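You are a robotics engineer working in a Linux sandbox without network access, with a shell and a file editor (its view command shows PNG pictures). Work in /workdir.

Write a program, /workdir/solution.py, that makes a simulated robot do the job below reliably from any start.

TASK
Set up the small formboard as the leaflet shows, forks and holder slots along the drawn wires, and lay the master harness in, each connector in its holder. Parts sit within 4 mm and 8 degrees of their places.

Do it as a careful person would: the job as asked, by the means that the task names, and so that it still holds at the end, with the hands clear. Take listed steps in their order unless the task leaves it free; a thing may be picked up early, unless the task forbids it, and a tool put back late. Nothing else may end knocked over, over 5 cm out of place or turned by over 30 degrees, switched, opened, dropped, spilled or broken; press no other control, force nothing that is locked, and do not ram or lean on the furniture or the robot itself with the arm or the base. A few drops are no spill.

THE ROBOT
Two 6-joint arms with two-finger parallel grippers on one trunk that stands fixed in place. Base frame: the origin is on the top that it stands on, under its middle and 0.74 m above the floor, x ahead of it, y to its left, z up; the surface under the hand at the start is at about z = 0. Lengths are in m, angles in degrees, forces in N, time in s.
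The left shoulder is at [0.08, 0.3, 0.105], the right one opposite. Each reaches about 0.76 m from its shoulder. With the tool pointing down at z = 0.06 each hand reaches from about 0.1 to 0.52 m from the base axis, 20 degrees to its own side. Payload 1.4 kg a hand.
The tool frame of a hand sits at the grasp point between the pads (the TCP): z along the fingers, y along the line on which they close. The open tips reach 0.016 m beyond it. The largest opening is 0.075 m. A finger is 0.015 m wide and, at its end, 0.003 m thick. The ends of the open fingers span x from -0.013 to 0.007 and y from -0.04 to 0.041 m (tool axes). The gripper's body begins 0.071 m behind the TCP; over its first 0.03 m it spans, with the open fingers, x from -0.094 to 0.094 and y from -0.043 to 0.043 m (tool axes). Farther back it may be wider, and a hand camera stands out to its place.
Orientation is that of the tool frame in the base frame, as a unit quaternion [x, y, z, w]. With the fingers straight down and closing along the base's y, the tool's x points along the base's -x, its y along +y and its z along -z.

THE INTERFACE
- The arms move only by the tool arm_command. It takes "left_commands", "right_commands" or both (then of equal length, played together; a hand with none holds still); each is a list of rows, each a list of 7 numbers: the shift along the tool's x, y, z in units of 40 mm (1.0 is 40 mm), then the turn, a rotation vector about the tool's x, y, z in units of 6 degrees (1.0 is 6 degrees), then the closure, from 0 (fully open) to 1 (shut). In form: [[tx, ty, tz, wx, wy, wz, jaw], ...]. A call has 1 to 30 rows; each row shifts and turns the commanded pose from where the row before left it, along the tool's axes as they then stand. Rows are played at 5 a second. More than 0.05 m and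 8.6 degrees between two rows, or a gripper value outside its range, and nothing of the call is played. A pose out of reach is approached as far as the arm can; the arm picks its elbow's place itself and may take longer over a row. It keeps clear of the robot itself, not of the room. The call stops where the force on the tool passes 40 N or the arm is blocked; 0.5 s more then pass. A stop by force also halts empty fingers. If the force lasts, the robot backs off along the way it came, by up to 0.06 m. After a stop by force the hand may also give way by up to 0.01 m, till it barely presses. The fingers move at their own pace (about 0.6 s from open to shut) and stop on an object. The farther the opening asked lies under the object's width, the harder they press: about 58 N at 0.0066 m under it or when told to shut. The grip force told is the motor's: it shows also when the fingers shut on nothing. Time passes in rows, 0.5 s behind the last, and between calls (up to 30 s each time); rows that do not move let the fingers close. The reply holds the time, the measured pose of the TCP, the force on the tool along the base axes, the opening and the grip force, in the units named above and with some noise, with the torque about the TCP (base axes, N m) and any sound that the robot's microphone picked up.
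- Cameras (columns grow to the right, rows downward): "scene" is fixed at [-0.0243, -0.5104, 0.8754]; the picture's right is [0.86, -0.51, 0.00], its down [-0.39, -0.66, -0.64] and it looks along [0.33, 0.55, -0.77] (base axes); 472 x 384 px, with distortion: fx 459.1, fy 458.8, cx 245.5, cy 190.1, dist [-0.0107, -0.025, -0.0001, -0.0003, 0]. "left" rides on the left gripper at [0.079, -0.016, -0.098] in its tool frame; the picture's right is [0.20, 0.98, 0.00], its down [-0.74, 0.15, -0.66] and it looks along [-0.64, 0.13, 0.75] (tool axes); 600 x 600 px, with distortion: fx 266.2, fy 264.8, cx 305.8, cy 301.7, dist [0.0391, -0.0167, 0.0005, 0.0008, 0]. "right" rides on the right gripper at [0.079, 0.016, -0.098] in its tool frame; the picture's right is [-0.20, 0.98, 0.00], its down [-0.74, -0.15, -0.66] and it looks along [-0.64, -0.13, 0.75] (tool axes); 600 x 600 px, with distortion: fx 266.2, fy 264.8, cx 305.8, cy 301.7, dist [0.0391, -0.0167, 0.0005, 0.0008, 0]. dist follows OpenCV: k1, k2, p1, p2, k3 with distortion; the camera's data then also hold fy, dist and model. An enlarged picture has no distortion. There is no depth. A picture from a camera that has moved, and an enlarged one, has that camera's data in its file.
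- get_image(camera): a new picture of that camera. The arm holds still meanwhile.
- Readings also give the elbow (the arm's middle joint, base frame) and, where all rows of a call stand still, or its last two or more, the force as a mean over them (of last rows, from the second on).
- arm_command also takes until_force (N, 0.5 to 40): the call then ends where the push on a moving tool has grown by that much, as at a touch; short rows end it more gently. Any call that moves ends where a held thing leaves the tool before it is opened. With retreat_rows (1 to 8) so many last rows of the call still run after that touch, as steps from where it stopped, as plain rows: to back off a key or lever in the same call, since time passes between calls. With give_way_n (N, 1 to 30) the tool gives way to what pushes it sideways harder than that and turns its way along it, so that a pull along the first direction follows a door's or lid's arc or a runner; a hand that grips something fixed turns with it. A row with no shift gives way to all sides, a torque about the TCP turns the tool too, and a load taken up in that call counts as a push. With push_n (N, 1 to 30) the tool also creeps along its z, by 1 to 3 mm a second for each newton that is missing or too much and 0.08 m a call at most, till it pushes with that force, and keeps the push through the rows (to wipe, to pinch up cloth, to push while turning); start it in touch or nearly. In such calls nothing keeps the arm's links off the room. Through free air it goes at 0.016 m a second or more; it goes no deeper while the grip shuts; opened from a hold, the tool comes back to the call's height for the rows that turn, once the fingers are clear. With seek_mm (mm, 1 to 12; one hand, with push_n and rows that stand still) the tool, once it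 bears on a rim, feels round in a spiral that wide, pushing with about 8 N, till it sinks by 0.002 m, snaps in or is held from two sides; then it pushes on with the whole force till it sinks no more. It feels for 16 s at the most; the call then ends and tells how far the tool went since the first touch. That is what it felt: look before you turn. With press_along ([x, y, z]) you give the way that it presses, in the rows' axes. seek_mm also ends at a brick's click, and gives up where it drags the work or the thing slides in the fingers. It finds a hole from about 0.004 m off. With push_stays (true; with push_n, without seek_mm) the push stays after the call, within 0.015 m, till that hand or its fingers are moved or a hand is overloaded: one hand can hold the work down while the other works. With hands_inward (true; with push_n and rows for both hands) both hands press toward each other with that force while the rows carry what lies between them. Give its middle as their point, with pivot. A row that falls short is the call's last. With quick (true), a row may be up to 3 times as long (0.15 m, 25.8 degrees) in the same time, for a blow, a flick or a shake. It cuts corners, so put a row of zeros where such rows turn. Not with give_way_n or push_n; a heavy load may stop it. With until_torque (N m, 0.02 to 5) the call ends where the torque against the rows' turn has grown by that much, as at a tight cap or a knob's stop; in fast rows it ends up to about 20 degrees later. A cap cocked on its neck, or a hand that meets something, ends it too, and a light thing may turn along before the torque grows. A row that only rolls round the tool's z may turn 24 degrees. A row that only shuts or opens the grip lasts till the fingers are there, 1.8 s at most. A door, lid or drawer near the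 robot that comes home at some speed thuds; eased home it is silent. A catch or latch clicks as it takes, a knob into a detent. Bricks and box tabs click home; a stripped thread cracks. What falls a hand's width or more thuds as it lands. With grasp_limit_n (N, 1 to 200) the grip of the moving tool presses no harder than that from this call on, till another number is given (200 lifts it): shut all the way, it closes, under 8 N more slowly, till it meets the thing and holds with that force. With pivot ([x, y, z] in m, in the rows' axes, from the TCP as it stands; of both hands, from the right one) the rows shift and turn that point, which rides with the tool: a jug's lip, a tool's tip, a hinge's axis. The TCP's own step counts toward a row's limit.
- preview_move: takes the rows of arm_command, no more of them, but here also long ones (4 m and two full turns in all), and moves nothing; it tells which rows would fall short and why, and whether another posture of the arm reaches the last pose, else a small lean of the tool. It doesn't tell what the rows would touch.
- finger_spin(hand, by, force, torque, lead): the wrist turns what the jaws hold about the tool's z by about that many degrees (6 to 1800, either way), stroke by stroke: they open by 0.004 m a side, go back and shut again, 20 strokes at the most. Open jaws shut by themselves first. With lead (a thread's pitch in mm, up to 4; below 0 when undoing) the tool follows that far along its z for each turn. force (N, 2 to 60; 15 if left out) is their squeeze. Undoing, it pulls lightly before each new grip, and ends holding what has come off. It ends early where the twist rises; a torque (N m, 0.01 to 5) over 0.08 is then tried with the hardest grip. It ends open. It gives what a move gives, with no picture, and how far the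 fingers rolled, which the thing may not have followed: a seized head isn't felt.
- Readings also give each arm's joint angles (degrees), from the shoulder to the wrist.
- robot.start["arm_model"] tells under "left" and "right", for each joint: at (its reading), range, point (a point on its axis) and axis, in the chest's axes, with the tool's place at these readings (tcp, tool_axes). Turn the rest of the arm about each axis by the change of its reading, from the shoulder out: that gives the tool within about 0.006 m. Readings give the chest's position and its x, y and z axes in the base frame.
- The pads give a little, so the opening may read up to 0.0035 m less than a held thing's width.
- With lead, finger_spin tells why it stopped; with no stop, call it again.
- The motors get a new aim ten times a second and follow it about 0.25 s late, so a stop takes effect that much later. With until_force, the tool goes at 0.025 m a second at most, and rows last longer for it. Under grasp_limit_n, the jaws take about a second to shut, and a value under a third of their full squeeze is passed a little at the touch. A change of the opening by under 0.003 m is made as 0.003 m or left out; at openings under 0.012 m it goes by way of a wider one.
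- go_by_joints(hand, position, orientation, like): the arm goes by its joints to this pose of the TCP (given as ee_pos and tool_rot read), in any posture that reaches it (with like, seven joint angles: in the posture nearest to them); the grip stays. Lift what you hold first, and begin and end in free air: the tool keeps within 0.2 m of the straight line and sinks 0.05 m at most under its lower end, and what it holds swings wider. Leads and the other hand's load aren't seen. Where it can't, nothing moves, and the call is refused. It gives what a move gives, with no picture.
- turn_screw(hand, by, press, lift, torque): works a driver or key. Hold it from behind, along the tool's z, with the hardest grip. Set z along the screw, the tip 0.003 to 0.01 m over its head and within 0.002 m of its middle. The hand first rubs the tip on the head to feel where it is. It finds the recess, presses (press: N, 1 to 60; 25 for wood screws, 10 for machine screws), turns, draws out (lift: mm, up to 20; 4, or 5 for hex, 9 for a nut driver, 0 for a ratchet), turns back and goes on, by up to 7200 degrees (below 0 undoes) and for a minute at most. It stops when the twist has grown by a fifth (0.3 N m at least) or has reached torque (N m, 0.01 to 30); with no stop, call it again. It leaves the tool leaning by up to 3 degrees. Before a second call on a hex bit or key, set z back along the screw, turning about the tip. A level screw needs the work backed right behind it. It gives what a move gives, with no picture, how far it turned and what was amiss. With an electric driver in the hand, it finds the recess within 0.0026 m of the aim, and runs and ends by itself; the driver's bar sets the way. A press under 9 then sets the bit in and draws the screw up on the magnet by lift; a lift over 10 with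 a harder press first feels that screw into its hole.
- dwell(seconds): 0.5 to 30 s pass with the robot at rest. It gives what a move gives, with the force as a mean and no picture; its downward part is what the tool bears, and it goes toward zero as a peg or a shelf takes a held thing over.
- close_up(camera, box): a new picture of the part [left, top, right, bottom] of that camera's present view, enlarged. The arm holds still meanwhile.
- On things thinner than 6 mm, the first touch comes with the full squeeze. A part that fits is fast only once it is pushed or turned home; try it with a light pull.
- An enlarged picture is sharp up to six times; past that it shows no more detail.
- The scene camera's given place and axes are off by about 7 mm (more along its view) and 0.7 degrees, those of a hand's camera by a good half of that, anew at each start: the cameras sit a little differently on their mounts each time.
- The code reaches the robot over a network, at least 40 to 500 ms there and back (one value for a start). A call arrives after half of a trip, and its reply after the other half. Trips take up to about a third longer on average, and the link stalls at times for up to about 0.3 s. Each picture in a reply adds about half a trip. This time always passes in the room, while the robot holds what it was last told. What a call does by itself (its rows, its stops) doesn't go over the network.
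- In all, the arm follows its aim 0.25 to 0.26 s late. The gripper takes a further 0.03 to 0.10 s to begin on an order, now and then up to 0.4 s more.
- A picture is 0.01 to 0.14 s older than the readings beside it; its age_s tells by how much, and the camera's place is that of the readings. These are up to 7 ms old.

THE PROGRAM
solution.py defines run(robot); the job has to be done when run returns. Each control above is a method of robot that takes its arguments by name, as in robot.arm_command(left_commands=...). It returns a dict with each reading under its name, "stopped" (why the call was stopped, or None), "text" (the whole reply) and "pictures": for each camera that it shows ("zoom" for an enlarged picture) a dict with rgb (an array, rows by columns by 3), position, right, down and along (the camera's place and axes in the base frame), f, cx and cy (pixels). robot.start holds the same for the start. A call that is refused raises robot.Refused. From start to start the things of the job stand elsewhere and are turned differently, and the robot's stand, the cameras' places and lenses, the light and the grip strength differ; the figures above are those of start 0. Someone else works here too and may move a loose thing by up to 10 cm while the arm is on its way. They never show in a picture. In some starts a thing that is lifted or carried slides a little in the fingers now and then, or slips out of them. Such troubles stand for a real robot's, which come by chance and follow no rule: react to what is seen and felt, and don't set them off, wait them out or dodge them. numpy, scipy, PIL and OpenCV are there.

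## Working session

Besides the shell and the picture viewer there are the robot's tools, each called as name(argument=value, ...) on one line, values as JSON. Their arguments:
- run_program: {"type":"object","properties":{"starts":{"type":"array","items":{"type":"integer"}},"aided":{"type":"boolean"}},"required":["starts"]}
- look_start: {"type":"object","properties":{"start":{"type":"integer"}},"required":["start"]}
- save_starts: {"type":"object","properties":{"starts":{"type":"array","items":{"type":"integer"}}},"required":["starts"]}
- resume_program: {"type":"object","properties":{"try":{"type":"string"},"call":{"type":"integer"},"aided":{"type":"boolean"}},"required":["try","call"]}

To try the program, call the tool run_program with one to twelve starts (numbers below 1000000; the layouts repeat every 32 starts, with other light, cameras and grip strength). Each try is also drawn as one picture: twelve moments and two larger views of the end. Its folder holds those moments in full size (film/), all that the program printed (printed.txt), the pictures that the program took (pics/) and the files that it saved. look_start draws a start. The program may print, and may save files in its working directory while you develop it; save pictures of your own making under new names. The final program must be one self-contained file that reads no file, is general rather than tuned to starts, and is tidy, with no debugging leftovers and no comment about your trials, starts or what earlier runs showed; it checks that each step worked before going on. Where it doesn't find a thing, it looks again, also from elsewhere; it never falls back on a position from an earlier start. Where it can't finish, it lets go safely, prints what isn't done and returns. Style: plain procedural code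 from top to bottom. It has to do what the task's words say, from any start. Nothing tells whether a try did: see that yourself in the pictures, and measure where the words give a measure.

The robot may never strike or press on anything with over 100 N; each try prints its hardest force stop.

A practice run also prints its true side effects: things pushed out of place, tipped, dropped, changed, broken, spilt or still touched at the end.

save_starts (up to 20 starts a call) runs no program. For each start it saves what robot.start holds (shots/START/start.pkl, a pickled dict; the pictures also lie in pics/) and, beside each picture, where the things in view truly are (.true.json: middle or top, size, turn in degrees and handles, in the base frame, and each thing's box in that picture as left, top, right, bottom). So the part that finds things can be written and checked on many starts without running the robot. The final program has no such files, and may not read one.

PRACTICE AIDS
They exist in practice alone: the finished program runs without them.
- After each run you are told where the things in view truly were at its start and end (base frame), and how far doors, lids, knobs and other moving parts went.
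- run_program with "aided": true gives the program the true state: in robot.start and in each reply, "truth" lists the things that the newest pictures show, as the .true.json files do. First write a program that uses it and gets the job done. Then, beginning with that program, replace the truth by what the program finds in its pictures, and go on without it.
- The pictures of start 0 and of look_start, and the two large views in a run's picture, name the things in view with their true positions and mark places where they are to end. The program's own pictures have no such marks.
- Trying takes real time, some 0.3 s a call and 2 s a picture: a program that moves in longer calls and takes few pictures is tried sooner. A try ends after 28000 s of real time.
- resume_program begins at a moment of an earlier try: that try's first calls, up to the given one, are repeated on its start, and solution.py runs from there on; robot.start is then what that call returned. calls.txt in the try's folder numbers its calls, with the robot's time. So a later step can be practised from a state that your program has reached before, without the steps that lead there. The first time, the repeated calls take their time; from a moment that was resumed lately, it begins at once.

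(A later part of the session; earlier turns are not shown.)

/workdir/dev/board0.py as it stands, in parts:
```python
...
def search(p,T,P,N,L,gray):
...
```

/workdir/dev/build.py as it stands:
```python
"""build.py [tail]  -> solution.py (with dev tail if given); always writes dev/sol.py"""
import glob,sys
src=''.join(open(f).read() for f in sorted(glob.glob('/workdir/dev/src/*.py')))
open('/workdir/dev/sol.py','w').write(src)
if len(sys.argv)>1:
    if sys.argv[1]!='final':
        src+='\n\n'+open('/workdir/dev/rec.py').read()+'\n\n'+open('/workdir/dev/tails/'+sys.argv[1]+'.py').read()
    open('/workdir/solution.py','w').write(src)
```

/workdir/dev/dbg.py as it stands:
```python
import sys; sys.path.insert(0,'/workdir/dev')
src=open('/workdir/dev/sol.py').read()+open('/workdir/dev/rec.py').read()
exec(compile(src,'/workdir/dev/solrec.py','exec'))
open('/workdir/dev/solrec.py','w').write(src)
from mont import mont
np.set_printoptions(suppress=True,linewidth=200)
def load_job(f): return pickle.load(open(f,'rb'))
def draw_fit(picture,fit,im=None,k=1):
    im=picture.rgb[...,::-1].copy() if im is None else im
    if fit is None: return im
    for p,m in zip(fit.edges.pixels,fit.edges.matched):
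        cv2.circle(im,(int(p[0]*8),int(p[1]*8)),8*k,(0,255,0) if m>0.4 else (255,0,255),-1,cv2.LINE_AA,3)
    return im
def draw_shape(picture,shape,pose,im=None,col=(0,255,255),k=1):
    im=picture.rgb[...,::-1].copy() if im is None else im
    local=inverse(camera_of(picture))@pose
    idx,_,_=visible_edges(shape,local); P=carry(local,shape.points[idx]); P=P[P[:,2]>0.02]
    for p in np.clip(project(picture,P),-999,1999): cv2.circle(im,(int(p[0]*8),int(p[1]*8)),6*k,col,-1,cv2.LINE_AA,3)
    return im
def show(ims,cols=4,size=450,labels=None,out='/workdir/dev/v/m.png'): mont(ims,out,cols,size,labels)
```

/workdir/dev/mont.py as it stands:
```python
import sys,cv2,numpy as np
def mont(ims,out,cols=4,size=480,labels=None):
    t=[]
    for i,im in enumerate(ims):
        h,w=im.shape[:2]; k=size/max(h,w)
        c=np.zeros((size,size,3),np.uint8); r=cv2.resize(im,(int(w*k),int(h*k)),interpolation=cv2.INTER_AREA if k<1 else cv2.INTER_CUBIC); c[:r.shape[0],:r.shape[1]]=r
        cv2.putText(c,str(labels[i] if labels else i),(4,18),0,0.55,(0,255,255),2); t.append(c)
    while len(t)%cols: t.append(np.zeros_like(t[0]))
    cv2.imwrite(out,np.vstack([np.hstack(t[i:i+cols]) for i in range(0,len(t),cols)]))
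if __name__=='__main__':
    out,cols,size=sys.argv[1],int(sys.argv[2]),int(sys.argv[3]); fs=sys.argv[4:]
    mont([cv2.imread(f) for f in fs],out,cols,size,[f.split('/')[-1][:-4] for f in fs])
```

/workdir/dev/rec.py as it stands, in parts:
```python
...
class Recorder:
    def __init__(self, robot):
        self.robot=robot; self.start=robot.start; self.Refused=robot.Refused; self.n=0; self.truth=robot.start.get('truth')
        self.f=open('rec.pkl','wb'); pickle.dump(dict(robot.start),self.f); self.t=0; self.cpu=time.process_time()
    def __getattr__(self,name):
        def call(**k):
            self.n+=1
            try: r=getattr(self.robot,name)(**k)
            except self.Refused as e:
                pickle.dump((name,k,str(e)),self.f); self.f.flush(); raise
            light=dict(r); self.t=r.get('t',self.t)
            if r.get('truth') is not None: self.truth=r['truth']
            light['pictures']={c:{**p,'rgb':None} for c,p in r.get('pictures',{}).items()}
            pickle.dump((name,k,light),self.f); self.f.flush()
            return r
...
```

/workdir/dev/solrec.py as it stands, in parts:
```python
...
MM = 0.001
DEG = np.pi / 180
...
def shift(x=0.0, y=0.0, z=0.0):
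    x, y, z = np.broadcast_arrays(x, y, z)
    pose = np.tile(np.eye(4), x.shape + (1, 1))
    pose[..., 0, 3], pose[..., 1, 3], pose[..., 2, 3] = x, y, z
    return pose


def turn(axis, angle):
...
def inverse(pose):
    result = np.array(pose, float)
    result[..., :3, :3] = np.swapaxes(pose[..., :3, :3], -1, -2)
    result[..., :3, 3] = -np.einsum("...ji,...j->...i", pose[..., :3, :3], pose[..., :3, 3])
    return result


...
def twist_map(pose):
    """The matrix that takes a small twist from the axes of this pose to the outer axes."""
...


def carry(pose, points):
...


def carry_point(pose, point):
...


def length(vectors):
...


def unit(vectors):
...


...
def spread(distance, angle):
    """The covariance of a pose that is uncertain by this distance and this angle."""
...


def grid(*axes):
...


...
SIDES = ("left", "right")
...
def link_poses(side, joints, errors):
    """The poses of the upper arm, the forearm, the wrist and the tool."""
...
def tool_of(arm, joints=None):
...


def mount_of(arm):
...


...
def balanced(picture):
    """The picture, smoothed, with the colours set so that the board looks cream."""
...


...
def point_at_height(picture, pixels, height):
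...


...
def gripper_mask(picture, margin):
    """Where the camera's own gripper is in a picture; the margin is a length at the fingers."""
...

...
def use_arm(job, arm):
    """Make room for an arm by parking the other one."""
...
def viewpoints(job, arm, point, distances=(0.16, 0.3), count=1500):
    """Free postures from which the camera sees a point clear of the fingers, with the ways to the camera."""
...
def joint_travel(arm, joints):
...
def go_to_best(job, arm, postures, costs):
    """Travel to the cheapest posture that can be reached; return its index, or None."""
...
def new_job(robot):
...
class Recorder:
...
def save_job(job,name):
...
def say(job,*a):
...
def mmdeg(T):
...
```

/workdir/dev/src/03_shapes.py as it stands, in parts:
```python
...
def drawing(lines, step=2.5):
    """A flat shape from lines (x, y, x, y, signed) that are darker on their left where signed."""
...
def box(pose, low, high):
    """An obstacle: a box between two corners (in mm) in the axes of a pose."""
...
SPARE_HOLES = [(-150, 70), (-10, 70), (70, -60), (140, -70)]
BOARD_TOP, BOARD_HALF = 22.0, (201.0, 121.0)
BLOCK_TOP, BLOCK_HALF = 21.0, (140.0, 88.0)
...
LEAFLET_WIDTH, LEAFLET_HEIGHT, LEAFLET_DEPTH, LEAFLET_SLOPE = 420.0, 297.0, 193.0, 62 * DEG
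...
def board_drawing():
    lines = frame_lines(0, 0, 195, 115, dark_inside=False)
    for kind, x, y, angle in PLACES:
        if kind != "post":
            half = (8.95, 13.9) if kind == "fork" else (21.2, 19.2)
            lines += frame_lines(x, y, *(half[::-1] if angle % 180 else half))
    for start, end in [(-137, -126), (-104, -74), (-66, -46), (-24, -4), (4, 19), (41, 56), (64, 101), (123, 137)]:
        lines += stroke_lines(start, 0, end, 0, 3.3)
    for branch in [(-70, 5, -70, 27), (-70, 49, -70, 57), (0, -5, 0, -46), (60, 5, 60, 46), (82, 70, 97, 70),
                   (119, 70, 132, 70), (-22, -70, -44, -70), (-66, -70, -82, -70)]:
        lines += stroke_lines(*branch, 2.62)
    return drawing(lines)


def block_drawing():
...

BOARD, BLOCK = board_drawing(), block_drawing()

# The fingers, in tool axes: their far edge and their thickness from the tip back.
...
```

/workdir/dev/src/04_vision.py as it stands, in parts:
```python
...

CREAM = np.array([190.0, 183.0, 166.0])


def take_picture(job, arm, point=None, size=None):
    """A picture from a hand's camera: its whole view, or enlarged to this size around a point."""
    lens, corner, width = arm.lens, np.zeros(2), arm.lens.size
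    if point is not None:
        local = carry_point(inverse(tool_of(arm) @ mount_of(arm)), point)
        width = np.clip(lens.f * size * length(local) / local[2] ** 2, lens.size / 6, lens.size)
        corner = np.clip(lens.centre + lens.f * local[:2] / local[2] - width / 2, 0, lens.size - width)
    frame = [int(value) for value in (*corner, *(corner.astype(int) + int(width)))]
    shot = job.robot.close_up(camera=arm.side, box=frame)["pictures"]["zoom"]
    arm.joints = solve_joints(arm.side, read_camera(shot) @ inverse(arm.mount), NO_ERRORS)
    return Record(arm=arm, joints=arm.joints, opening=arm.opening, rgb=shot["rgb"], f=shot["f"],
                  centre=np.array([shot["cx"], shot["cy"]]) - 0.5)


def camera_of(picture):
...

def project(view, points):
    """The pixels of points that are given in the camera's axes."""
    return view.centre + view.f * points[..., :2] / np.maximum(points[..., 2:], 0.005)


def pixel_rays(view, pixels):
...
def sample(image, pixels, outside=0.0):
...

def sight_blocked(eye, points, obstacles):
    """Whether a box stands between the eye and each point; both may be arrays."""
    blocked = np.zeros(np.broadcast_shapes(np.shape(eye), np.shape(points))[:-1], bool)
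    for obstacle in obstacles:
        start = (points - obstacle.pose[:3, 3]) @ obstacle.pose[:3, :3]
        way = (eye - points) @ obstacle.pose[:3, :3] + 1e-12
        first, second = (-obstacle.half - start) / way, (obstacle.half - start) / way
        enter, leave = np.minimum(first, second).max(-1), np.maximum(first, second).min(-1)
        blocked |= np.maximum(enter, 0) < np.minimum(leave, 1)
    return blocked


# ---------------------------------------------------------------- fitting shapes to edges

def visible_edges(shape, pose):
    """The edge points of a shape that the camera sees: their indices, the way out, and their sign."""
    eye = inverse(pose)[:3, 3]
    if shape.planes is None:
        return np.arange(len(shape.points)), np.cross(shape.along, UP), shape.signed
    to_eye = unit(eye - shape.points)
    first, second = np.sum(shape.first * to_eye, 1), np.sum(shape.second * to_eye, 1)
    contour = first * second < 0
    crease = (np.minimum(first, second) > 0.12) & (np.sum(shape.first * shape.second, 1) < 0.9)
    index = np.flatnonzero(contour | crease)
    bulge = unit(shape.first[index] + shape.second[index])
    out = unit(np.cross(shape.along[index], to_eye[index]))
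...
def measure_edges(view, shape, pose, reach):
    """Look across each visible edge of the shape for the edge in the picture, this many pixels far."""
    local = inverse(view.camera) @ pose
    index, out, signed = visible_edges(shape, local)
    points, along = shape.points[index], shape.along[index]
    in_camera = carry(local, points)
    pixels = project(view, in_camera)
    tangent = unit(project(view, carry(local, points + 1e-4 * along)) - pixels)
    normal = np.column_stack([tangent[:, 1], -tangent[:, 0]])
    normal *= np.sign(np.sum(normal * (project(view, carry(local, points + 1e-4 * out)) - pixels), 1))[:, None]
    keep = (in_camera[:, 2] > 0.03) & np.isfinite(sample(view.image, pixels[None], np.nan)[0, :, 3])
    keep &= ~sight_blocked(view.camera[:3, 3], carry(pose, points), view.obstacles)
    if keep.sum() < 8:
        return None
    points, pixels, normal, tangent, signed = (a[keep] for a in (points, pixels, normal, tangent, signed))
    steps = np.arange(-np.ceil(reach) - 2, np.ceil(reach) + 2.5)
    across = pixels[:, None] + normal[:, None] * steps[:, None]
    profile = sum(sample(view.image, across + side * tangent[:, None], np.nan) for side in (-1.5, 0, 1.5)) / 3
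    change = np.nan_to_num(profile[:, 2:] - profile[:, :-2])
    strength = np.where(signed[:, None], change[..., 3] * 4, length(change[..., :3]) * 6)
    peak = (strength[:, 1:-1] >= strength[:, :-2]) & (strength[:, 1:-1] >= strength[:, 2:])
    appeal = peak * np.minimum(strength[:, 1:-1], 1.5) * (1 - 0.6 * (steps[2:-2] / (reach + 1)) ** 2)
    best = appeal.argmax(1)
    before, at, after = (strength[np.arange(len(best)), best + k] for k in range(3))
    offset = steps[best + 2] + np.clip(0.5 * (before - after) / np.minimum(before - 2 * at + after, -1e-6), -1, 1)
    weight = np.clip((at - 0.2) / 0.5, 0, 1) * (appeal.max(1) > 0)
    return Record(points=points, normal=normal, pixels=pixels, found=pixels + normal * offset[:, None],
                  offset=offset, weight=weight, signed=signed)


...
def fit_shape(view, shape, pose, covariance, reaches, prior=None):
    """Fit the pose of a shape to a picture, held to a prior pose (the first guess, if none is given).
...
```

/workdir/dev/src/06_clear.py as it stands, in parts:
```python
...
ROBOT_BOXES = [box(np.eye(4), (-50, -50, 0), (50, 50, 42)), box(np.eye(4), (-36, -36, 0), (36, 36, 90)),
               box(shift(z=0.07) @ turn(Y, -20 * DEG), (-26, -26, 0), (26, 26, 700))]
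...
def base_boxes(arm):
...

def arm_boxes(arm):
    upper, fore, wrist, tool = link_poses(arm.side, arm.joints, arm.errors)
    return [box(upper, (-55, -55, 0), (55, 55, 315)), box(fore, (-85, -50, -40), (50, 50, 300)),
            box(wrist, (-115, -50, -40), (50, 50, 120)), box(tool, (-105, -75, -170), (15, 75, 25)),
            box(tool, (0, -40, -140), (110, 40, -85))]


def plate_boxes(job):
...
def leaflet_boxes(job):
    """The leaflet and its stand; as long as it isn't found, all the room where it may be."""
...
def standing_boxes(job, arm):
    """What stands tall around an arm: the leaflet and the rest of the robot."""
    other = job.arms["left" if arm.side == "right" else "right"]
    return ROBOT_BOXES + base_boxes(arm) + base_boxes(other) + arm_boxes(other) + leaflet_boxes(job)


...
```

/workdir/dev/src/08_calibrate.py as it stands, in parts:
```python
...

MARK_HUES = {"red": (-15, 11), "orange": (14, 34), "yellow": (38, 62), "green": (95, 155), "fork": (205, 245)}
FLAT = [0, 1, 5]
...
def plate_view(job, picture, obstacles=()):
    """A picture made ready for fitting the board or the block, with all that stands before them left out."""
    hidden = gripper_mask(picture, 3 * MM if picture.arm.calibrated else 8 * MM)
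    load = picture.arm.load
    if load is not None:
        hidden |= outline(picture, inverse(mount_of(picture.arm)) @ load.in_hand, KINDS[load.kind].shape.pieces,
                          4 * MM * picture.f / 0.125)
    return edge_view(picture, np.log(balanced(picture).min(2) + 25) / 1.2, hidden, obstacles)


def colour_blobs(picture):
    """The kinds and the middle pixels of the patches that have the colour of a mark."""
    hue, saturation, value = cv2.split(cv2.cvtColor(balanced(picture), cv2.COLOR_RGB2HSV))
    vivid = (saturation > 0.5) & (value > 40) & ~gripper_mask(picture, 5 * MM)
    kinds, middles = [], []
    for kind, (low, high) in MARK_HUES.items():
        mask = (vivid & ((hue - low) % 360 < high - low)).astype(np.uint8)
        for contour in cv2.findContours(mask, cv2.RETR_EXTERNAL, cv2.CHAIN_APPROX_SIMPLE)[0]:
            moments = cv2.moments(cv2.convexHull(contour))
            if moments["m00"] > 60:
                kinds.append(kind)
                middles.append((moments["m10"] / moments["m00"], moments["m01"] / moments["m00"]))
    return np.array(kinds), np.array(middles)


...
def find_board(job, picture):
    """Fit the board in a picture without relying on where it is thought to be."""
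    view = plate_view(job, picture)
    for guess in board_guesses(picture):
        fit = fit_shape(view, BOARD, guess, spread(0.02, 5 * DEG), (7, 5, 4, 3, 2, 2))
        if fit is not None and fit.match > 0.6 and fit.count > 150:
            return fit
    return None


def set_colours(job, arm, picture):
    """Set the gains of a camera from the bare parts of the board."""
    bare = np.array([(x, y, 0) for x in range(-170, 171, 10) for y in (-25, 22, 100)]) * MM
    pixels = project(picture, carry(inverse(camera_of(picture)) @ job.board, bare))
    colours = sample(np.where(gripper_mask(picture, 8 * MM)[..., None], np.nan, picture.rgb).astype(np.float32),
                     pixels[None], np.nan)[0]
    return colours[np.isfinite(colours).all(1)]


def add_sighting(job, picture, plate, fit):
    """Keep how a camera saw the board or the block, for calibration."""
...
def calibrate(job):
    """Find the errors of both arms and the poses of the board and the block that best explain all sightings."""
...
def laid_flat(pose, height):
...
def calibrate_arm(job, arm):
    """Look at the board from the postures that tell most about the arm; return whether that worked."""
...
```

View /workdir/dev/v/m.png

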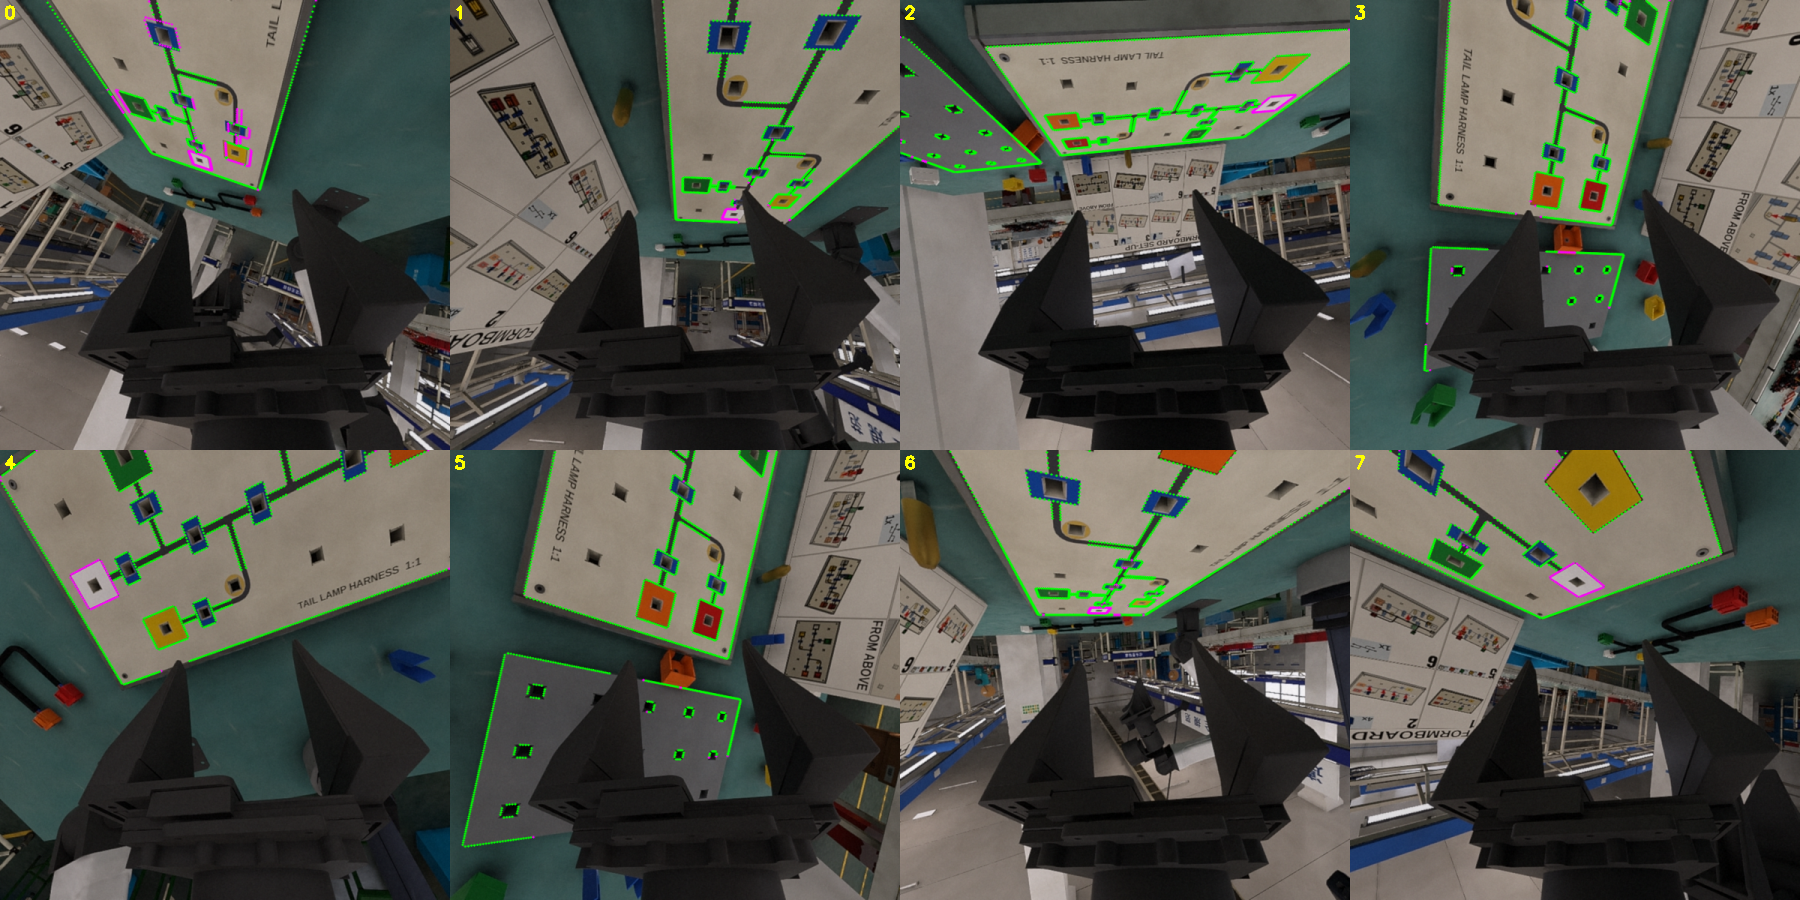

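```bash
cd /workdir/dev; python3 - <<'E'
def sub(p,a,b):
    p='/workdir/dev/src/'+p; s=open(p).read(); assert s.count(a)==1,(p,a,s.count(a)); open(p,'w').write(s.replace(a,b))
sub('03_shapes.py','BOARD_TOP, BOARD_HALF = 22.0','BOARD_TOP, BOARD_HALF = 25.5')
sub('03_shapes.py','if kind != "post":','if kind not in ("post", "white"):')
sub('08_calibrate.py','(7, 5, 4, 3, 2, 2))','(12, 9, 7, 5, 4, 3, 2, 2))')
sub('08_calibrate.py','fit.match > 0.6 and','fit.match > 0.78 and')
E
cat > ed.py <<'E'
def sub(p,a,b):
    p='/workdir/dev/src/'+p; s=open(p).read(); assert s.count(a)==1,(p,a,s.count(a)); open(p,'w').write(s.replace(a,b))
def swap(p,name,new):
    """replace the top-level function `name` in file p"""
    import re
    p='/workdir/dev/src/'+p; s=open(p).read()
    m=re.search(r'^def '+name+r'\(.*?(?=^\S|\Z)',s.replace('\ndef '+name+'(','\ndef '+name+'(',1),re.S|re.M)
    i=s.index('def '+name+'('); j=i+1
    m=re.search(r'\n\n+(?=\S)|\Z',s[i:]); 
    while m.end()<len(s)-i and s[i+m.end()] in ' ': m=re.search(r'\n\n+(?=\S)|\Z',s[i:],m.end())
    tail=s[i+m.start():]
    open(p,'w').write(s[:i]+new.strip('\n')+(tail if tail.strip() else '\n'))
E
python3 build.py; cat > /tmp/t.py <<'E'
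exec(open('/workdir/dev/dbg.py').read())
ims=[]
for r in (18,19,23):
    job=load_job(f'/workdir/runs/008_start{r}/job.pkl')
    print([None if f is None else round(f.match,2) for f in (find_board(job,p) for p in job.pictures)])
    for side in SIDES:
        H=np.zeros((360,360)); 
        V=np.zeros((360,360,3))
        for p in job.pictures:
            if p.arm.side!=side: continue
            b=balanced(p); u,v=np.meshgrid(np.arange(600),np.arange(600)); P=point_at_height(p,np.dstack([u,v]),0.02)
            m=(P[...,0]>0)&(P[...,0]<0.52)&(P[...,1]>-0.45)&(P[...,1]<0.35)&~gripper_mask(p,0.005)
            loc=carry(inverse(job.board),P); m&=~((abs(loc[...,0])<0.195)&(abs(loc[...,1])<0.115))
            h=cv2.cvtColor(b,cv2.COLOR_RGB2HSV)[m]
            i,j=np.clip((h[:,1]*359).astype(int),0,359),((h[:,0]+30)%360).astype(int)
            np.add.at(H,(i,j),1); np.add.at(V,(i,j),b[m])
        im=(V/np.maximum(H,1)[...,None]*np.clip(H/6,0,1)[...,None]*1.6).clip(0,255).astype(np.uint8)[...,::-1].copy()
        im[H<1]=70; im[::36,::3]=255; im[::3,::30]=255
        ims.append(im)
show(ims,3,600)
E
python3 /tmp/t.py
```

```text
[np.float64(0.94), np.float64(0.9), np.float64(0.93), np.float64(0.91), np.float64(0.93), np.float64(0.92), np.float64(0.93), np.float64(0.95), np.float64(0.93), np.float64(0.94), np.float64(0.9), np.float64(0.92), np.float64(0.91), np.float64(0.92), np.float64(0.92), np.float64(0.92), np.float64(0.92), np.float64(0.92), np.float64(0.91), np.float64(0.93)]
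[np.float64(0.94), np.float64(0.92), np.float64(0.92), np.float64(0.9), np.float64(0.95), np.float64(0.94), np.float64(0.94), np.float64(0.95), np.float64(0.96), np.float64(0.95), np.float64(0.84), np.float64(0.86), np.float64(0.85), np.float64(0.84), np.float64(0.85), np.float64(0.85), np.float64(0.86), np.float64(0.84), np.float64(0.84), np.float64(0.85)]
[np.float64(0.85), np.float64(0.85), None, np.float64(0.85), np.float64(0.86), np.float64(0.86), np.float64(0.86), np.float64(0.86), np.float64(0.86), np.float64(0.86), np.float64(0.96), np.float64(0.96), np.float64(0.93), np.float64(0.95), np.float64(0.96), np.float64(0.95), np.float64(0.95), np.float64(0.95), np.float64(0.96), np.float64(0.96)]
```

View /workdir/dev/v/m.png

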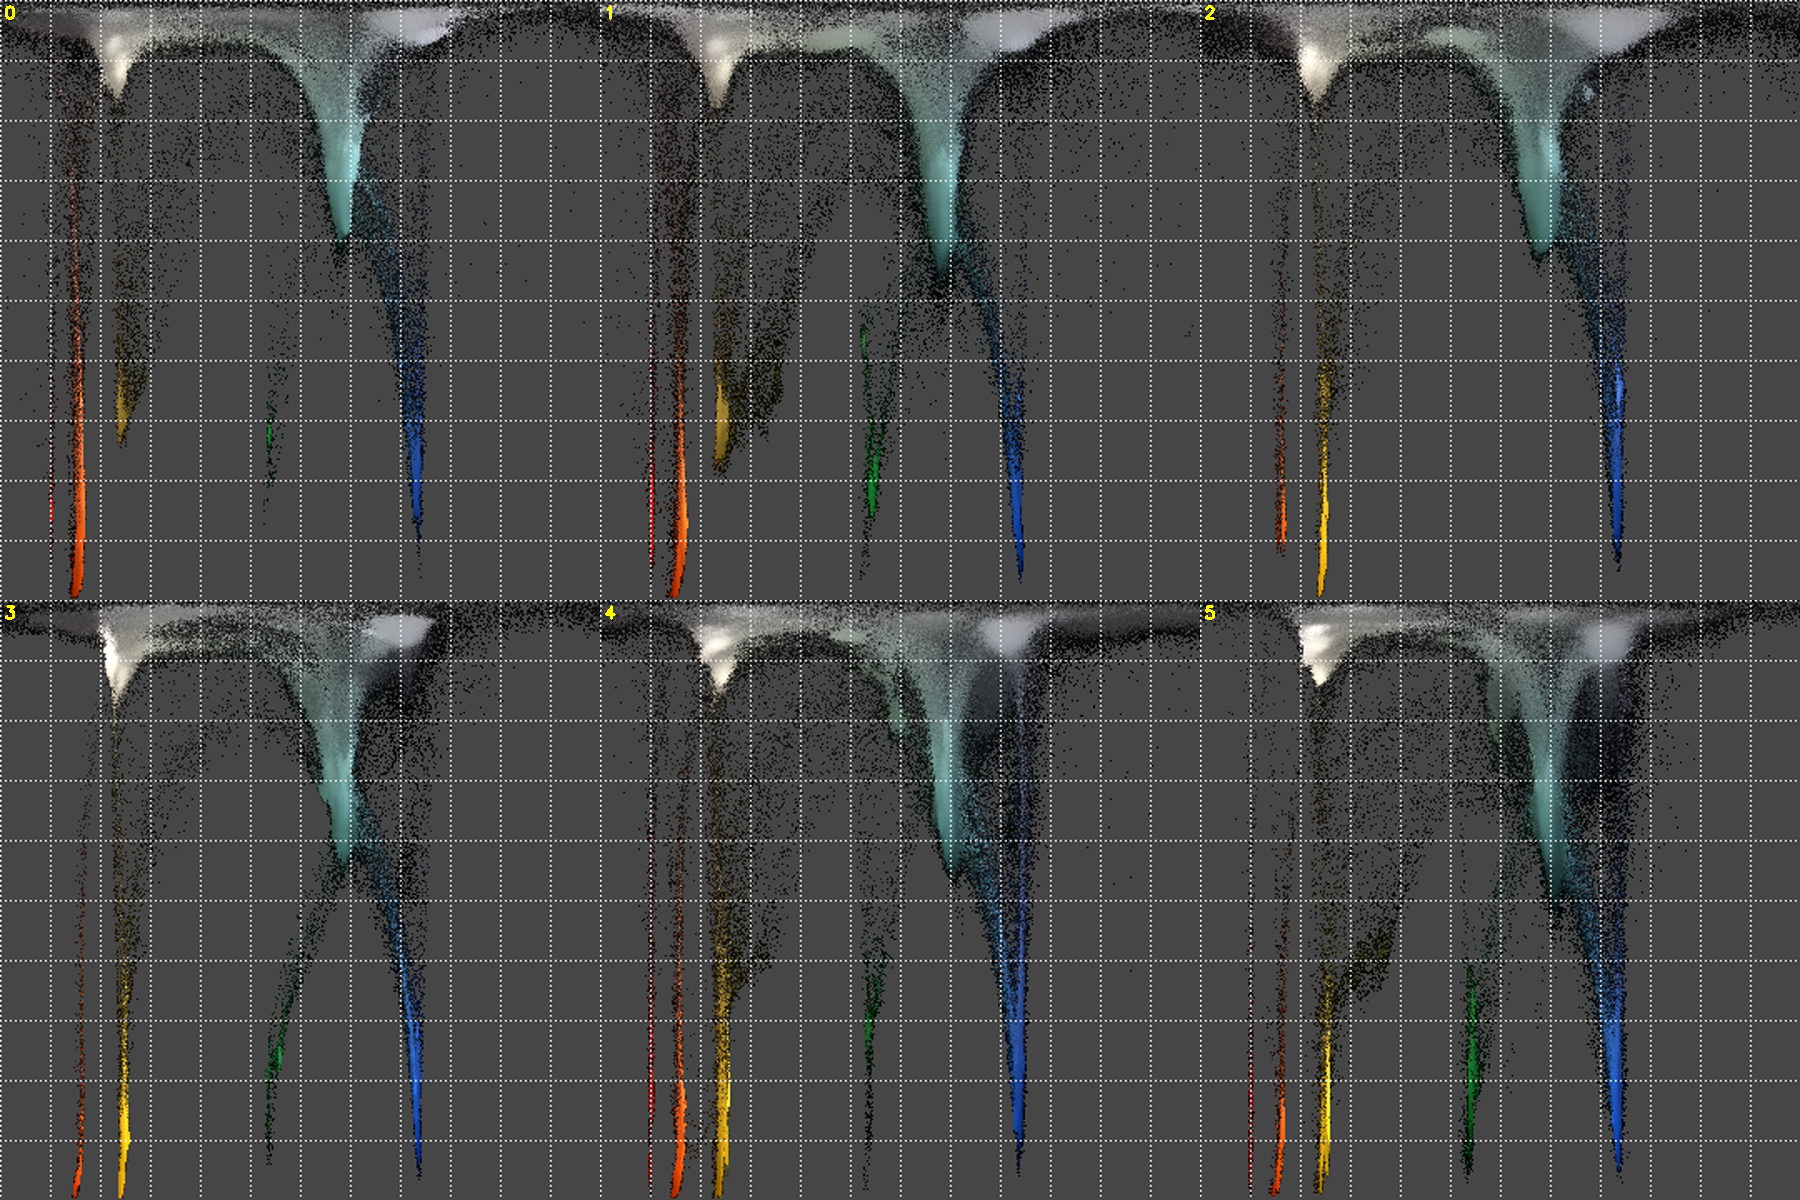

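```bash
cd /workdir/dev; python3 - <<'E'
from ed import *
sub('04_vision.py','''CREAM = np.array([190.0, 183.0, 166.0])
''','''CREAM = np.array([190.0, 183.0, 166.0])

# The range of hue and the least saturation of each thing, once the board looks cream.
COLOURS = {"red": (-16, 9, 0.5), "orange": (9, 30, 0.6), "yellow": (33, 58, 0.66), "post": (30, 105, 0.33),
           "green": (112, 155, 0.45), "fork": (203, 240, 0.45), "table": (150, 195, 0.17)}
''')
sub('04_vision.py','''def project(view, points):''','''def ramp(values, middle, width):
    return np.clip(0.5 + (values - middle) / width, 0, 1)


def colour_signal(picture, kind):
    """How far each pixel has the colour of a thing, from 0 to 1."""
    hue, saturation, value = cv2.split(cv2.cvtColor(balanced(picture), cv2.COLOR_RGB2HSV))
    if kind == "white":
        return ramp(saturation, 0.15, -0.08) * ramp(value, 65, 20)
    if kind == "harness":
        return ramp(value, 42, -16)
    low, high, least = COLOURS[kind]
    away = np.abs((hue - (low + high) / 2 + 180) % 360 - 180)
    return ramp(away, (high - low) / 2, -6) * ramp(saturation, least, 0.16) * ramp(value, 22, 12)


def project(view, points):''')
swap('04_vision.py','sight_blocked','''
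def sight_blocked(eye, points, obstacles):
    """Whether a box stands between the eye and each point; both may be arrays."""
    return first_hit(eye, points - eye, obstacles) < 1


def first_hit(eye, ways, obstacles):
    """How many times its own length each way from the eye goes before it meets a box."""
    nearest = np.full(np.broadcast_shapes(np.shape(eye), np.shape(ways))[:-1], np.inf)
    for obstacle in obstacles:
        start, way = (eye - obstacle.pose[:3, 3]) @ obstacle.pose[:3, :3], ways @ obstacle.pose[:3, :3] + 1e-12
        first, second = (-obstacle.half - start) / way, (obstacle.half - start) / way
        enter, leave = np.minimum(first, second).max(-1), np.maximum(first, second).min(-1)
        nearest = np.where((0 < enter) & (enter < leave), np.minimum(nearest, enter), nearest)
    return nearest


def depth_map(picture, obstacles):
    """The depth at which each pixel meets a box, reckoned on a coarse grid."""
    camera, size = camera_of(picture), picture.rgb.shape[0]
    steps = (np.arange(150) + 0.5) * size / 150 - 0.5
    ways = pixel_rays(picture, np.dstack(np.meshgrid(steps, steps))) @ camera[:3, :3].T
    depth = np.minimum(first_hit(camera[:3, 3], ways, obstacles), 9).astype(np.float32)
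    return cv2.resize(depth, (size, size), interpolation=cv2.INTER_NEAREST)
''')
swap('04_vision.py','edge_view','''
def edge_view(picture, inside, hidden=None, obstacles=()):
    """What a fit needs of a picture. Across a signed edge, the inside signal falls by about 1."""
    image = np.dstack([balanced(picture), inside]).astype(np.float32)
    if hidden is not None:
        image[hidden] = np.nan
    return Record(image=image, f=picture.f, centre=picture.centre, camera=camera_of(picture), obstacles=obstacles)
''')
sub('04_vision.py','''    steps = np.arange(-np.ceil(reach) - 2, np.ceil(reach) + 2.5)''','''    steps = np.arange(-np.ceil(reach) - 3, np.ceil(reach) + 3.5)''')
sub('04_vision.py','''    change = np.nan_to_num(profile[:, 2:] - profile[:, :-2])
    strength = np.where(signed[:, None], change[..., 3] * 4, length(change[..., :3]) * 6)
    peak = (strength[:, 1:-1] >= strength[:, :-2]) & (strength[:, 1:-1] >= strength[:, 2:])
    appeal = peak * np.minimum(strength[:, 1:-1], 1.5) * (1 - 0.6 * (steps[2:-2] / (reach + 1)) ** 2)
    best = appeal.argmax(1)
    before, at, after = (strength[np.arange(len(best)), best + k] for k in range(3))
    offset = steps[best + 2] + np.clip(0.5 * (before - after) / np.minimum(before - 2 * at + after, -1e-6), -1, 1)
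    weight = np.clip((at - 0.2) / 0.5, 0, 1) * (appeal.max(1) > 0)
''','''    slope = np.nan_to_num(length(profile[:, 3:-1, :3] - profile[:, 1:-3, :3]))
    contrast = slope[:, 1:-1] / np.nan_to_num(profile[:, 3:-3, :3].max(2) + 60, nan=60)
    fall = np.nan_to_num(np.fmax(profile[:, :-6, 3], profile[:, 1:-5, 3]) - np.fmin(profile[:, 6:, 3], profile[:, 5:-1, 3]))
    strength = np.where(signed[:, None], ramp(fall, 0.25, 0.3) * ramp(contrast, 0.02, 0.03), ramp(contrast, 0.045, 0.05))
    peak = (slope[:, 1:-1] >= slope[:, :-2]) & (slope[:, 1:-1] >= slope[:, 2:])
    appeal = peak * strength * (1 + np.minimum(contrast, 0.3) * 3) * (1 - 0.6 * (steps[3:-3] / (reach + 1)) ** 2)
    rows, best = np.arange(len(points)), appeal.argmax(1)
    before, at, after = (slope[rows, best + k] for k in range(3))
    offset = steps[best + 3] + np.clip(0.5 * (before - after) / np.minimum(before - 2 * at + after, -1e-6), -1, 1)
    weight = (peak * strength)[rows, best]
''')
sub('08_calibrate.py','np.log(balanced(picture).min(2) + 25) / 1.2','-np.log(balanced(picture).min(2) + 25)')
sub('08_calibrate.py','''MARK_HUES = {"red": (-15, 11), "orange": (14, 34), "yellow": (38, 62), "green": (95, 155), "fork": (205, 245)}''','''MARKED = ("red", "orange", "yellow", "green", "fork")''')
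sub('08_calibrate.py','''    hue, saturation, value = cv2.split(cv2.cvtColor(balanced(picture), cv2.COLOR_RGB2HSV))
    vivid = (saturation > 0.5) & (value > 40) & ~gripper_mask(picture, 5 * MM)
    kinds, middles = [], []
    for kind, (low, high) in MARK_HUES.items():
        mask = (vivid & ((hue - low) % 360 < high - low)).astype(np.uint8)
''','''    in_sight = ~gripper_mask(picture, 5 * MM)
    kinds, middles = [], []
    for kind in MARKED:
        mask = (in_sight & (colour_signal(picture, kind) > 0.4)).astype(np.uint8)
''')
s=open('/workdir/dev/src/08_calibrate.py').read().replace('MARK_HUES','MARKED').replace('set_colours(job, arm, picture)','bare_colours(job, picture)').replace('"""Set the gains of a camera from the bare parts of the board."""','"""The colours that a picture shows on the bare parts of the board."""')
open('/workdir/dev/src/08_calibrate.py','w').write(s)
sub('04_vision.py','''                  centre=np.array([shot["cx"], shot["cy"]]) - 0.5)''','''                  centre=np.array([shot["cx"], shot["cy"]]) - 0.5,
                  postures={side: other.joints for side, other in job.arms.items()})''')
sub('06_clear.py','''def arm_boxes(arm):
    upper, fore, wrist, tool = link_poses(arm.side, arm.joints, arm.errors)''','''def arm_boxes(arm, joints):
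    upper, fore, wrist, tool = link_poses(arm.side, joints, arm.errors)''')
sub('06_clear.py','arm_boxes(other) +','arm_boxes(other, other.joints) +')
sub('03_shapes.py','''BOARD, BLOCK = board_drawing(), block_drawing()''','''BOARD, BLOCK = board_drawing(), block_drawing()
LEAFLET = drawing([(210, 0, -210, 0, True), (-210, 0, -210, 120, True), (210, 120, 210, 0, True)], 4.0)''')
E
cat > src/09_survey.py <<'E'


# ---------------------------------------------------------------- surveying the table

TABLE_X, TABLE_Y = (-0.04, 0.70), (-0.56, 0.82)
MAP_STEP = 4 * MM
MAP_X, MAP_Y = np.arange(*TABLE_X, MAP_STEP), np.arange(*TABLE_Y, MAP_STEP)


def map_points(height):
    return np.dstack(np.broadcast_arrays(MAP_X[:, None], MAP_Y, height))


def screens(job, picture):
    """The boxes that hide the table in a picture: the robot as it stood, and the leaflet once found."""
    boxes = ROBOT_BOXES + ([] if job.leaflet is None else leaflet_boxes(job))
    for side, arm in job.arms.items():
        boxes = boxes + base_boxes(arm) + arm_boxes(arm, picture.postures[side])[:3 if arm is picture.arm else 5]
    return boxes


def seen_pixels(job, picture, points, obstacles=()):
    """The pixels of points, and which of them the picture shows from near enough and steeply enough."""
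    camera = camera_of(picture)
    local = carry(inverse(camera), points)
    pixels = project(picture, local)
    depth = depth_map(picture, screens(job, picture) + list(obstacles)) * ~gripper_mask(picture, 4 * MM)
    shown = (0.02 < local[..., 2]) & (local[..., 2] < sample(depth, pixels))
    return pixels, shown & (length(local) < 0.55) & (camera[2, 3] - points[..., 2] > 0.45 * length(local))


def survey(job, arm, wanted):
    """Take pictures till each spot in the arm's sight has been seen from so many sides."""
    def worth(ways):
        """How much a look along these ways adds to what has been seen of each spot."""
        news = np.min([np.ones(ways.shape[:-1])] + [np.where(shown, length(unit(ways) - way) / 0.35, 1)
                                                    for way, shown in looks], 0)
        return news * ramp(length(ways), 0.47, -0.16) * ramp(unit(ways)[..., 2], 0.55, 0.2)

    def note(picture):
        ways, shown = camera_of(picture)[:3, 3] - spots, seen_pixels(job, picture, spots, plate_boxes(job))[1]
        need[:] = np.maximum(need - shown * worth(ways), 0)
        looks.append((unit(ways), shown))

    use_arm(job, arm)
    spots = map_points(0.027)[4::8, 4::8].reshape(-1, 3)
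    spots = spots[(spots[:, 1] > 0) == (arm.side == "left")]
    need, looks = np.where(spots[:, 1] > 0.33, wanted / 2, wanted), []
    for picture in job.pictures:
        note(picture)
    aims = spots[job.random.permutation(len(spots))[:60]]
    postures = np.vstack([viewpoints(job, arm, aim, (0.22, 0.36), 150)[0] for aim in aims])
    postures = postures[job.random.permutation(len(postures))[:500]]
    cameras = tool_of(arm, postures) @ mount_of(arm)
    local, eyes = carry(inverse(cameras), spots), cameras[:, None, :3, 3]
    in_view = (np.abs(local[..., 0]) < local[..., 2]) & (np.abs(local[..., 1] / local[..., 2] + 0.6) < 0.45)
    in_view &= ~sight_blocked(eyes, spots, ROBOT_BOXES + base_boxes(arm) + leaflet_boxes(job) * (job.leaflet is not None))
    for _ in range(14):
        gains = (in_view * np.minimum(worth(eyes - spots), need)).sum(1)
        if gains.max() < 12:
            break
        index = go_to_best(job, arm, postures, -gains / (3 + joint_travel(arm, postures)))
        if index is not None:
            job.pictures.append(take_picture(job, arm))
            note(job.pictures[-1])
            need[in_view[index] & ~looks[-1][1]] /= 2


def table_map(job, height):
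    """Seen from above: 1 where the pictures show bare table, -1 where they show white or grey."""
    total, count = 0, 0.5
    for picture in job.pictures:
        pixels, shown = seen_pixels(job, picture, map_points(height))
        signal = colour_signal(picture, "table") - colour_signal(picture, "white")
        total, count = total + shown * sample(signal, pixels), count + shown
    return (total / count).astype(np.float32)


def map_values(chart, poses, points):
    spots = (carry(poses, np.array(points) * MM)[..., :2] - [MAP_X[0], MAP_Y[0]]) / MAP_STEP
    return np.concatenate([sample(chart, part[..., ::-1]) for part in np.array_split(spots, len(spots) // 20000 + 1)])


def fit_outline(job, shape, pose, freedom, signal):
    """Refine a pose on all wide pictures in turn; None unless they show the shape."""
    covariance, matched = freedom, 0
    views = [edge_view(picture, signal(picture), gripper_mask(picture, 3 * MM), screens(job, picture) + plate_boxes(job))
             for picture in job.pictures]
    for reaches in ((8, 5, 3), (3, 2)):
        for view in views:
            fit = fit_shape(view, shape, pose, covariance, reaches)
            if fit is not None and fit.match > 0.5:
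                pose, covariance, matched = fit.pose, fit.covariance + freedom / 60, matched + fit.count
    return pose if matched > 200 else None


def find_block(job):
    """Look for the grey fixture block; the job can be done without it, if less easily."""
    chart = table_map(job, BLOCK_TOP * MM)
    on_board = np.abs(carry(inverse(job.board), map_points(0.0))[..., :2]) < np.multiply(BOARD_HALF, MM) + 0.005
    chart[on_board.all(-1)] = 1
    x, y, angle = grid(np.arange(0.15, 0.56, 0.006), np.arange(-0.5, 0.6, 0.006), np.arange(-90, 90, 5) * DEG)
    poses = shift(x, y, BLOCK_TOP * MM) @ turn(Z, angle)
    poses = poses[map_values(chart, poses, [(u, v, 0) for u in (-110, 110) for v in (-60, 60)]).max(1) < 0]
    if len(poses) == 0:
        return
    rim = np.array([(u, v, 0) for u in np.linspace(-1, 1, 9) for v in np.linspace(-1, 1, 9) if max(abs(u), abs(v)) == 1])
    inside, outside = (map_values(chart, poses, rim * (np.add((*BLOCK_HALF, 0), gap))).mean(1) for gap in (-6, 9))
    freedom = spread([6 * MM, 6 * MM, 1e-5], [1e-5, 1e-5, 2 * DEG])
    job.block = fit_outline(job, BLOCK, poses[np.argmax(outside - inside)], freedom,
                            lambda picture: colour_signal(picture, "white"))
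    for picture in job.pictures if job.block is not None else []:
        fit = fit_shape(plate_view(job, picture, screens(job, picture)), BLOCK, job.block, spread(3 * MM, DEG), (4, 3, 2))
        if fit is not None and fit.match > 0.75 and fit.count > 150:
            add_sighting(job, picture, "block", fit)
    calibrate(job)


def find_leaflet(job):
    """Find the foot of the leaflet, which stands behind the board."""
    chart = table_map(job, 0.003)
    x, y, angle = grid(np.arange(0.15, 0.3, 0.004), np.arange(-0.2, 0.2, 0.005), np.arange(-16, 17, 2) * DEG)
    poses = laid_flat(job.board, 0.0) @ shift(y, x) @ turn(Z, angle)
    half = LEAFLET_WIDTH / 2
    along = np.linspace(8 - half, half - 8, 16)
    inside = map_values(chart, poses, [(u, 8, 0) for u in along]).mean(1)
    outside = map_values(chart, poses, [(u, -6, 0) for u in along]).mean(1)
    beside = map_values(chart, poses, [(u, 8, 0) for u in (-half - 12, half + 12)]).mean(1)
    lean = turn(X, LEAFLET_SLOPE)
    freedom = twist_map(inverse(lean)) @ spread([8 * MM, 6 * MM, 1e-5], [1e-5, 1e-5, 2 * DEG]) @ twist_map(inverse(lean)).T
    face = fit_outline(job, LEAFLET, poses[np.argmax(outside + beside / 3 - inside)] @ lean, freedom,
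                       lambda picture: colour_signal(picture, "table"))
    job.leaflet = None if face is None else laid_flat(face, 0.0)
E
cat > tails/survey.py <<'E'
def true_things(job):
    d={}
    for t in job.robot.alltruth: d[(t['name'],tuple(t['centre']))]=t
    return list(d.values())
def run(robot):
    job=new_job(Recorder(robot))
    for arm in job.arms.values():
        ok=calibrate_arm(job,arm)
        say(job,arm.side,ok,len(job.sightings),np.round(max(s.miss for s in job.sightings if s.arm is arm),1),np.round(arm.errors[6:9]*1000,1))
    for arm in list(job.arms.values())[::-1]:
        survey(job,arm,3.0); say(job,len(job.pictures))
    save_job(job,'job.pkl')
    find_block(job); find_leaflet(job)
    print([None if p is None else mmdeg(p) for p in (job.board,job.block,job.leaflet)],time.process_time())
    save_job(job,'job2.pkl')
E
python3 build.py survey; cat > /tmp/t.py <<'E'
exec(open('/workdir/dev/dbg.py').read())
ims=[]
for r in (18,19,23):
    job=load_job(f'/workdir/runs/008_start{r}/job.pkl'); job.board[2,3]=BOARD_TOP*MM; calibrate(job)
    for p in job.pictures: p.postures={s:(p.joints if s==p.arm.side else np.array([20,-35,110,80,0,0])*DEG) for s in SIDES}
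    print([None if f is None else float(round(f.match,2)) for f in (find_board(job,p) for p in job.pictures)])
    t=time.time(); find_block(job); print(time.time()-t); find_leaflet(job); print(time.time()-t,[None if p is None else mmdeg(p) for p in (job.board,job.block,job.leaflet)], np.round([s.miss for s in job.sightings],1))
    ims.append(cv2.cvtColor((table_map(job,0.003)*127+128).astype(np.uint8),cv2.COLOR_GRAY2BGR)[::-1,::-1])
show(ims,3,600)
E
python3 /tmp/t.py
```

```text
[0.96, 0.96, 0.93, 0.93, 0.94, 0.96, 0.92, 0.97, 0.97, 0.97, 0.95, 0.93, 0.96, 0.96, 0.97, 0.97, 0.92, 0.96, 0.92, 0.98]
2.233928918838501
3.6368439197540283 [[328.0, 55.8, 25.5, 0.0, 0.0, -89.1], [353.3, -278.3, 21.0, -0.0, 0.0, 0.9], [534.1, 58.6, 0.0, 0.0, 0.0, -88.5]] [ 0.8  1.6  1.6  2.   2.2  1.5  1.3  1.5  1.8  1.6  0.6  1.6  0.7 16.5  2.   0.7  1.7  3.2  0.8  0.9  0.7  1.1  0.6  0.5  1.2  0.9  1.2  1.1  0.3  0.9  0.4]
[0.97, 0.96, 0.95, 0.95, 0.96, 0.97, 0.97, 0.98, 0.99, 0.98, 0.94, 0.94, 0.95, 0.95, 0.96, 0.96, 0.95, 0.95, 0.95, 0.95]
2.1589162349700928
3.598886013031006 [[328.4, 201.1, 25.5, 0.0, 0.0, -89.7], [349.7, -133.4, 21.0, -0.0, 0.0, 0.2], [534.6, 204.8, 0.0, 0.0, 0.0, -89.7]] [1.8 0.9 0.8 0.9 1.7 1.2 1.1 1.2 1.1 1.3 1.1 0.7 2.7 2.8 3.1 1.7 2.4 1.  2.4 1.2 0.8 1.7 1.  1.1 1.6 0.8 0.7 0.8 1.2]
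[0.96, 0.94, 0.96, 0.94, 0.96, 0.97, 0.96, 0.97, 0.95, 0.97, 0.97, 0.98, 0.91, 0.97, 0.98, 0.96, 0.92, 0.96, 0.98, 0.98]
2.131974935531616
3.5393385887145996 [[278.4, 202.9, 25.5, 0.0, 0.0, -89.3], [302.4, -131.2, 21.0, 0.0, 0.0, 0.7], [496.0, 176.7, 0.0, 0.0, 0.0, -89.0]] [1.8 2.  1.9 2.4 1.4 1.7 1.3 2.7 2.2 1.5 0.9 1.2 1.3 1.  1.1 0.7 1.  1.3 0.8 0.8 0.3 1.  1.9 1.  1.2 1.8 1.  0.7 0.8]
```

```bash
cd /workdir/dev; python3 - <<'E'
s=open('rec.py').read()
s=s.replace("self.f=open('rec.pkl','wb')","self.alltruth=list(self.truth or []); self.f=open('rec.pkl','wb')")
s=s.replace("            if r.get('truth') is not None: self.truth=r['truth']\n            light","            if r.get('truth') is not None: self.truth=r['truth']; self.alltruth+=r['truth']\n            light")
open('rec.py','w').write(s)
E
cat > src/10_inspect.py <<'E'


# ---------------------------------------------------------------- looking at a part

def look_closely(job, arm, point, earlier, obstacles, size=0.11):
    """An enlarged picture of a point from a clear line of sight that differs from the earlier ones."""
    postures, ways = viewpoints(job, arm, point, (0.14, 0.36))
    ring = point + 0.012 * np.array([(1, 0, 0), (-1, 0, 0), (0, 1, 0), (0, -1, 0), (0, 0, 0.5)])
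    hidden = sight_blocked((point + ways)[:, None], ring, obstacles).mean(1)
    costs = 6 * hidden + 8 * length(ways) + 3 * np.abs(unit(ways)[:, 2] - 0.85) + 0.35 * joint_travel(arm, postures)
    for picture in earlier:
        costs += 5 * np.maximum(0.8 - length(unit(ways) - unit(camera_of(picture)[:3, 3] - point)), 0)
    return None if go_to_best(job, arm, postures, costs) is None else take_picture(job, arm, point, size)
E
cat > tails/data.py <<'E'
def run(robot):
    job=new_job(Recorder(robot))
    for arm in job.arms.values():
        ok=calibrate_arm(job,arm)
    find_block(job); find_leaflet(job)
    for arm in list(job.arms.values())[::-1]:
        survey(job,arm,3.0)
    find_block(job); find_leaflet(job)
    say(job,len(job.pictures),[None if p is None else mmdeg(p) for p in (job.board,job.block,job.leaflet)],np.round(max(s.miss for s in job.sightings),1))
    things=list({(t['name'],tuple(t['centre'])):t for t in job.robot.alltruth}.values())
    blk=[t for t in things if t['name']=='fixture block'][0]
    job.to_mine=laid_flat(job.block,0)@inverse(shift(*blk['centre'][:2],0)); job.truth=things; job.close=[]
    parts=[t for t in things if t['name'] in('routing fork','corner post','connector holder')]
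    for t in parts: t['p']=carry_point(job.to_mine,t['centre'])
    for side in ('left','right'):
        arm=job.arms[side]; use_arm(job,arm)
        for t in sorted(parts,key=lambda t:t['p'][1]):
            if (t['p'][1]>-0.03)!=(side=='left'): continue
            obs=plate_boxes(job)+[box(shift(*u['p']),(-14,-14,-20),(14,14,22)) for u in parts if u is not t]
            pics=[]
            for k in range(3):
                p=look_closely(job,arm,t['p'],pics,obs)
                if p is not None: pics.append(p)
            job.close.append((t,pics))
    say(job,[len(p) for _,p in job.close],time.process_time())
    save_job(job,'job.pkl')
E
python3 build.py data
```

```text
(no output)
```

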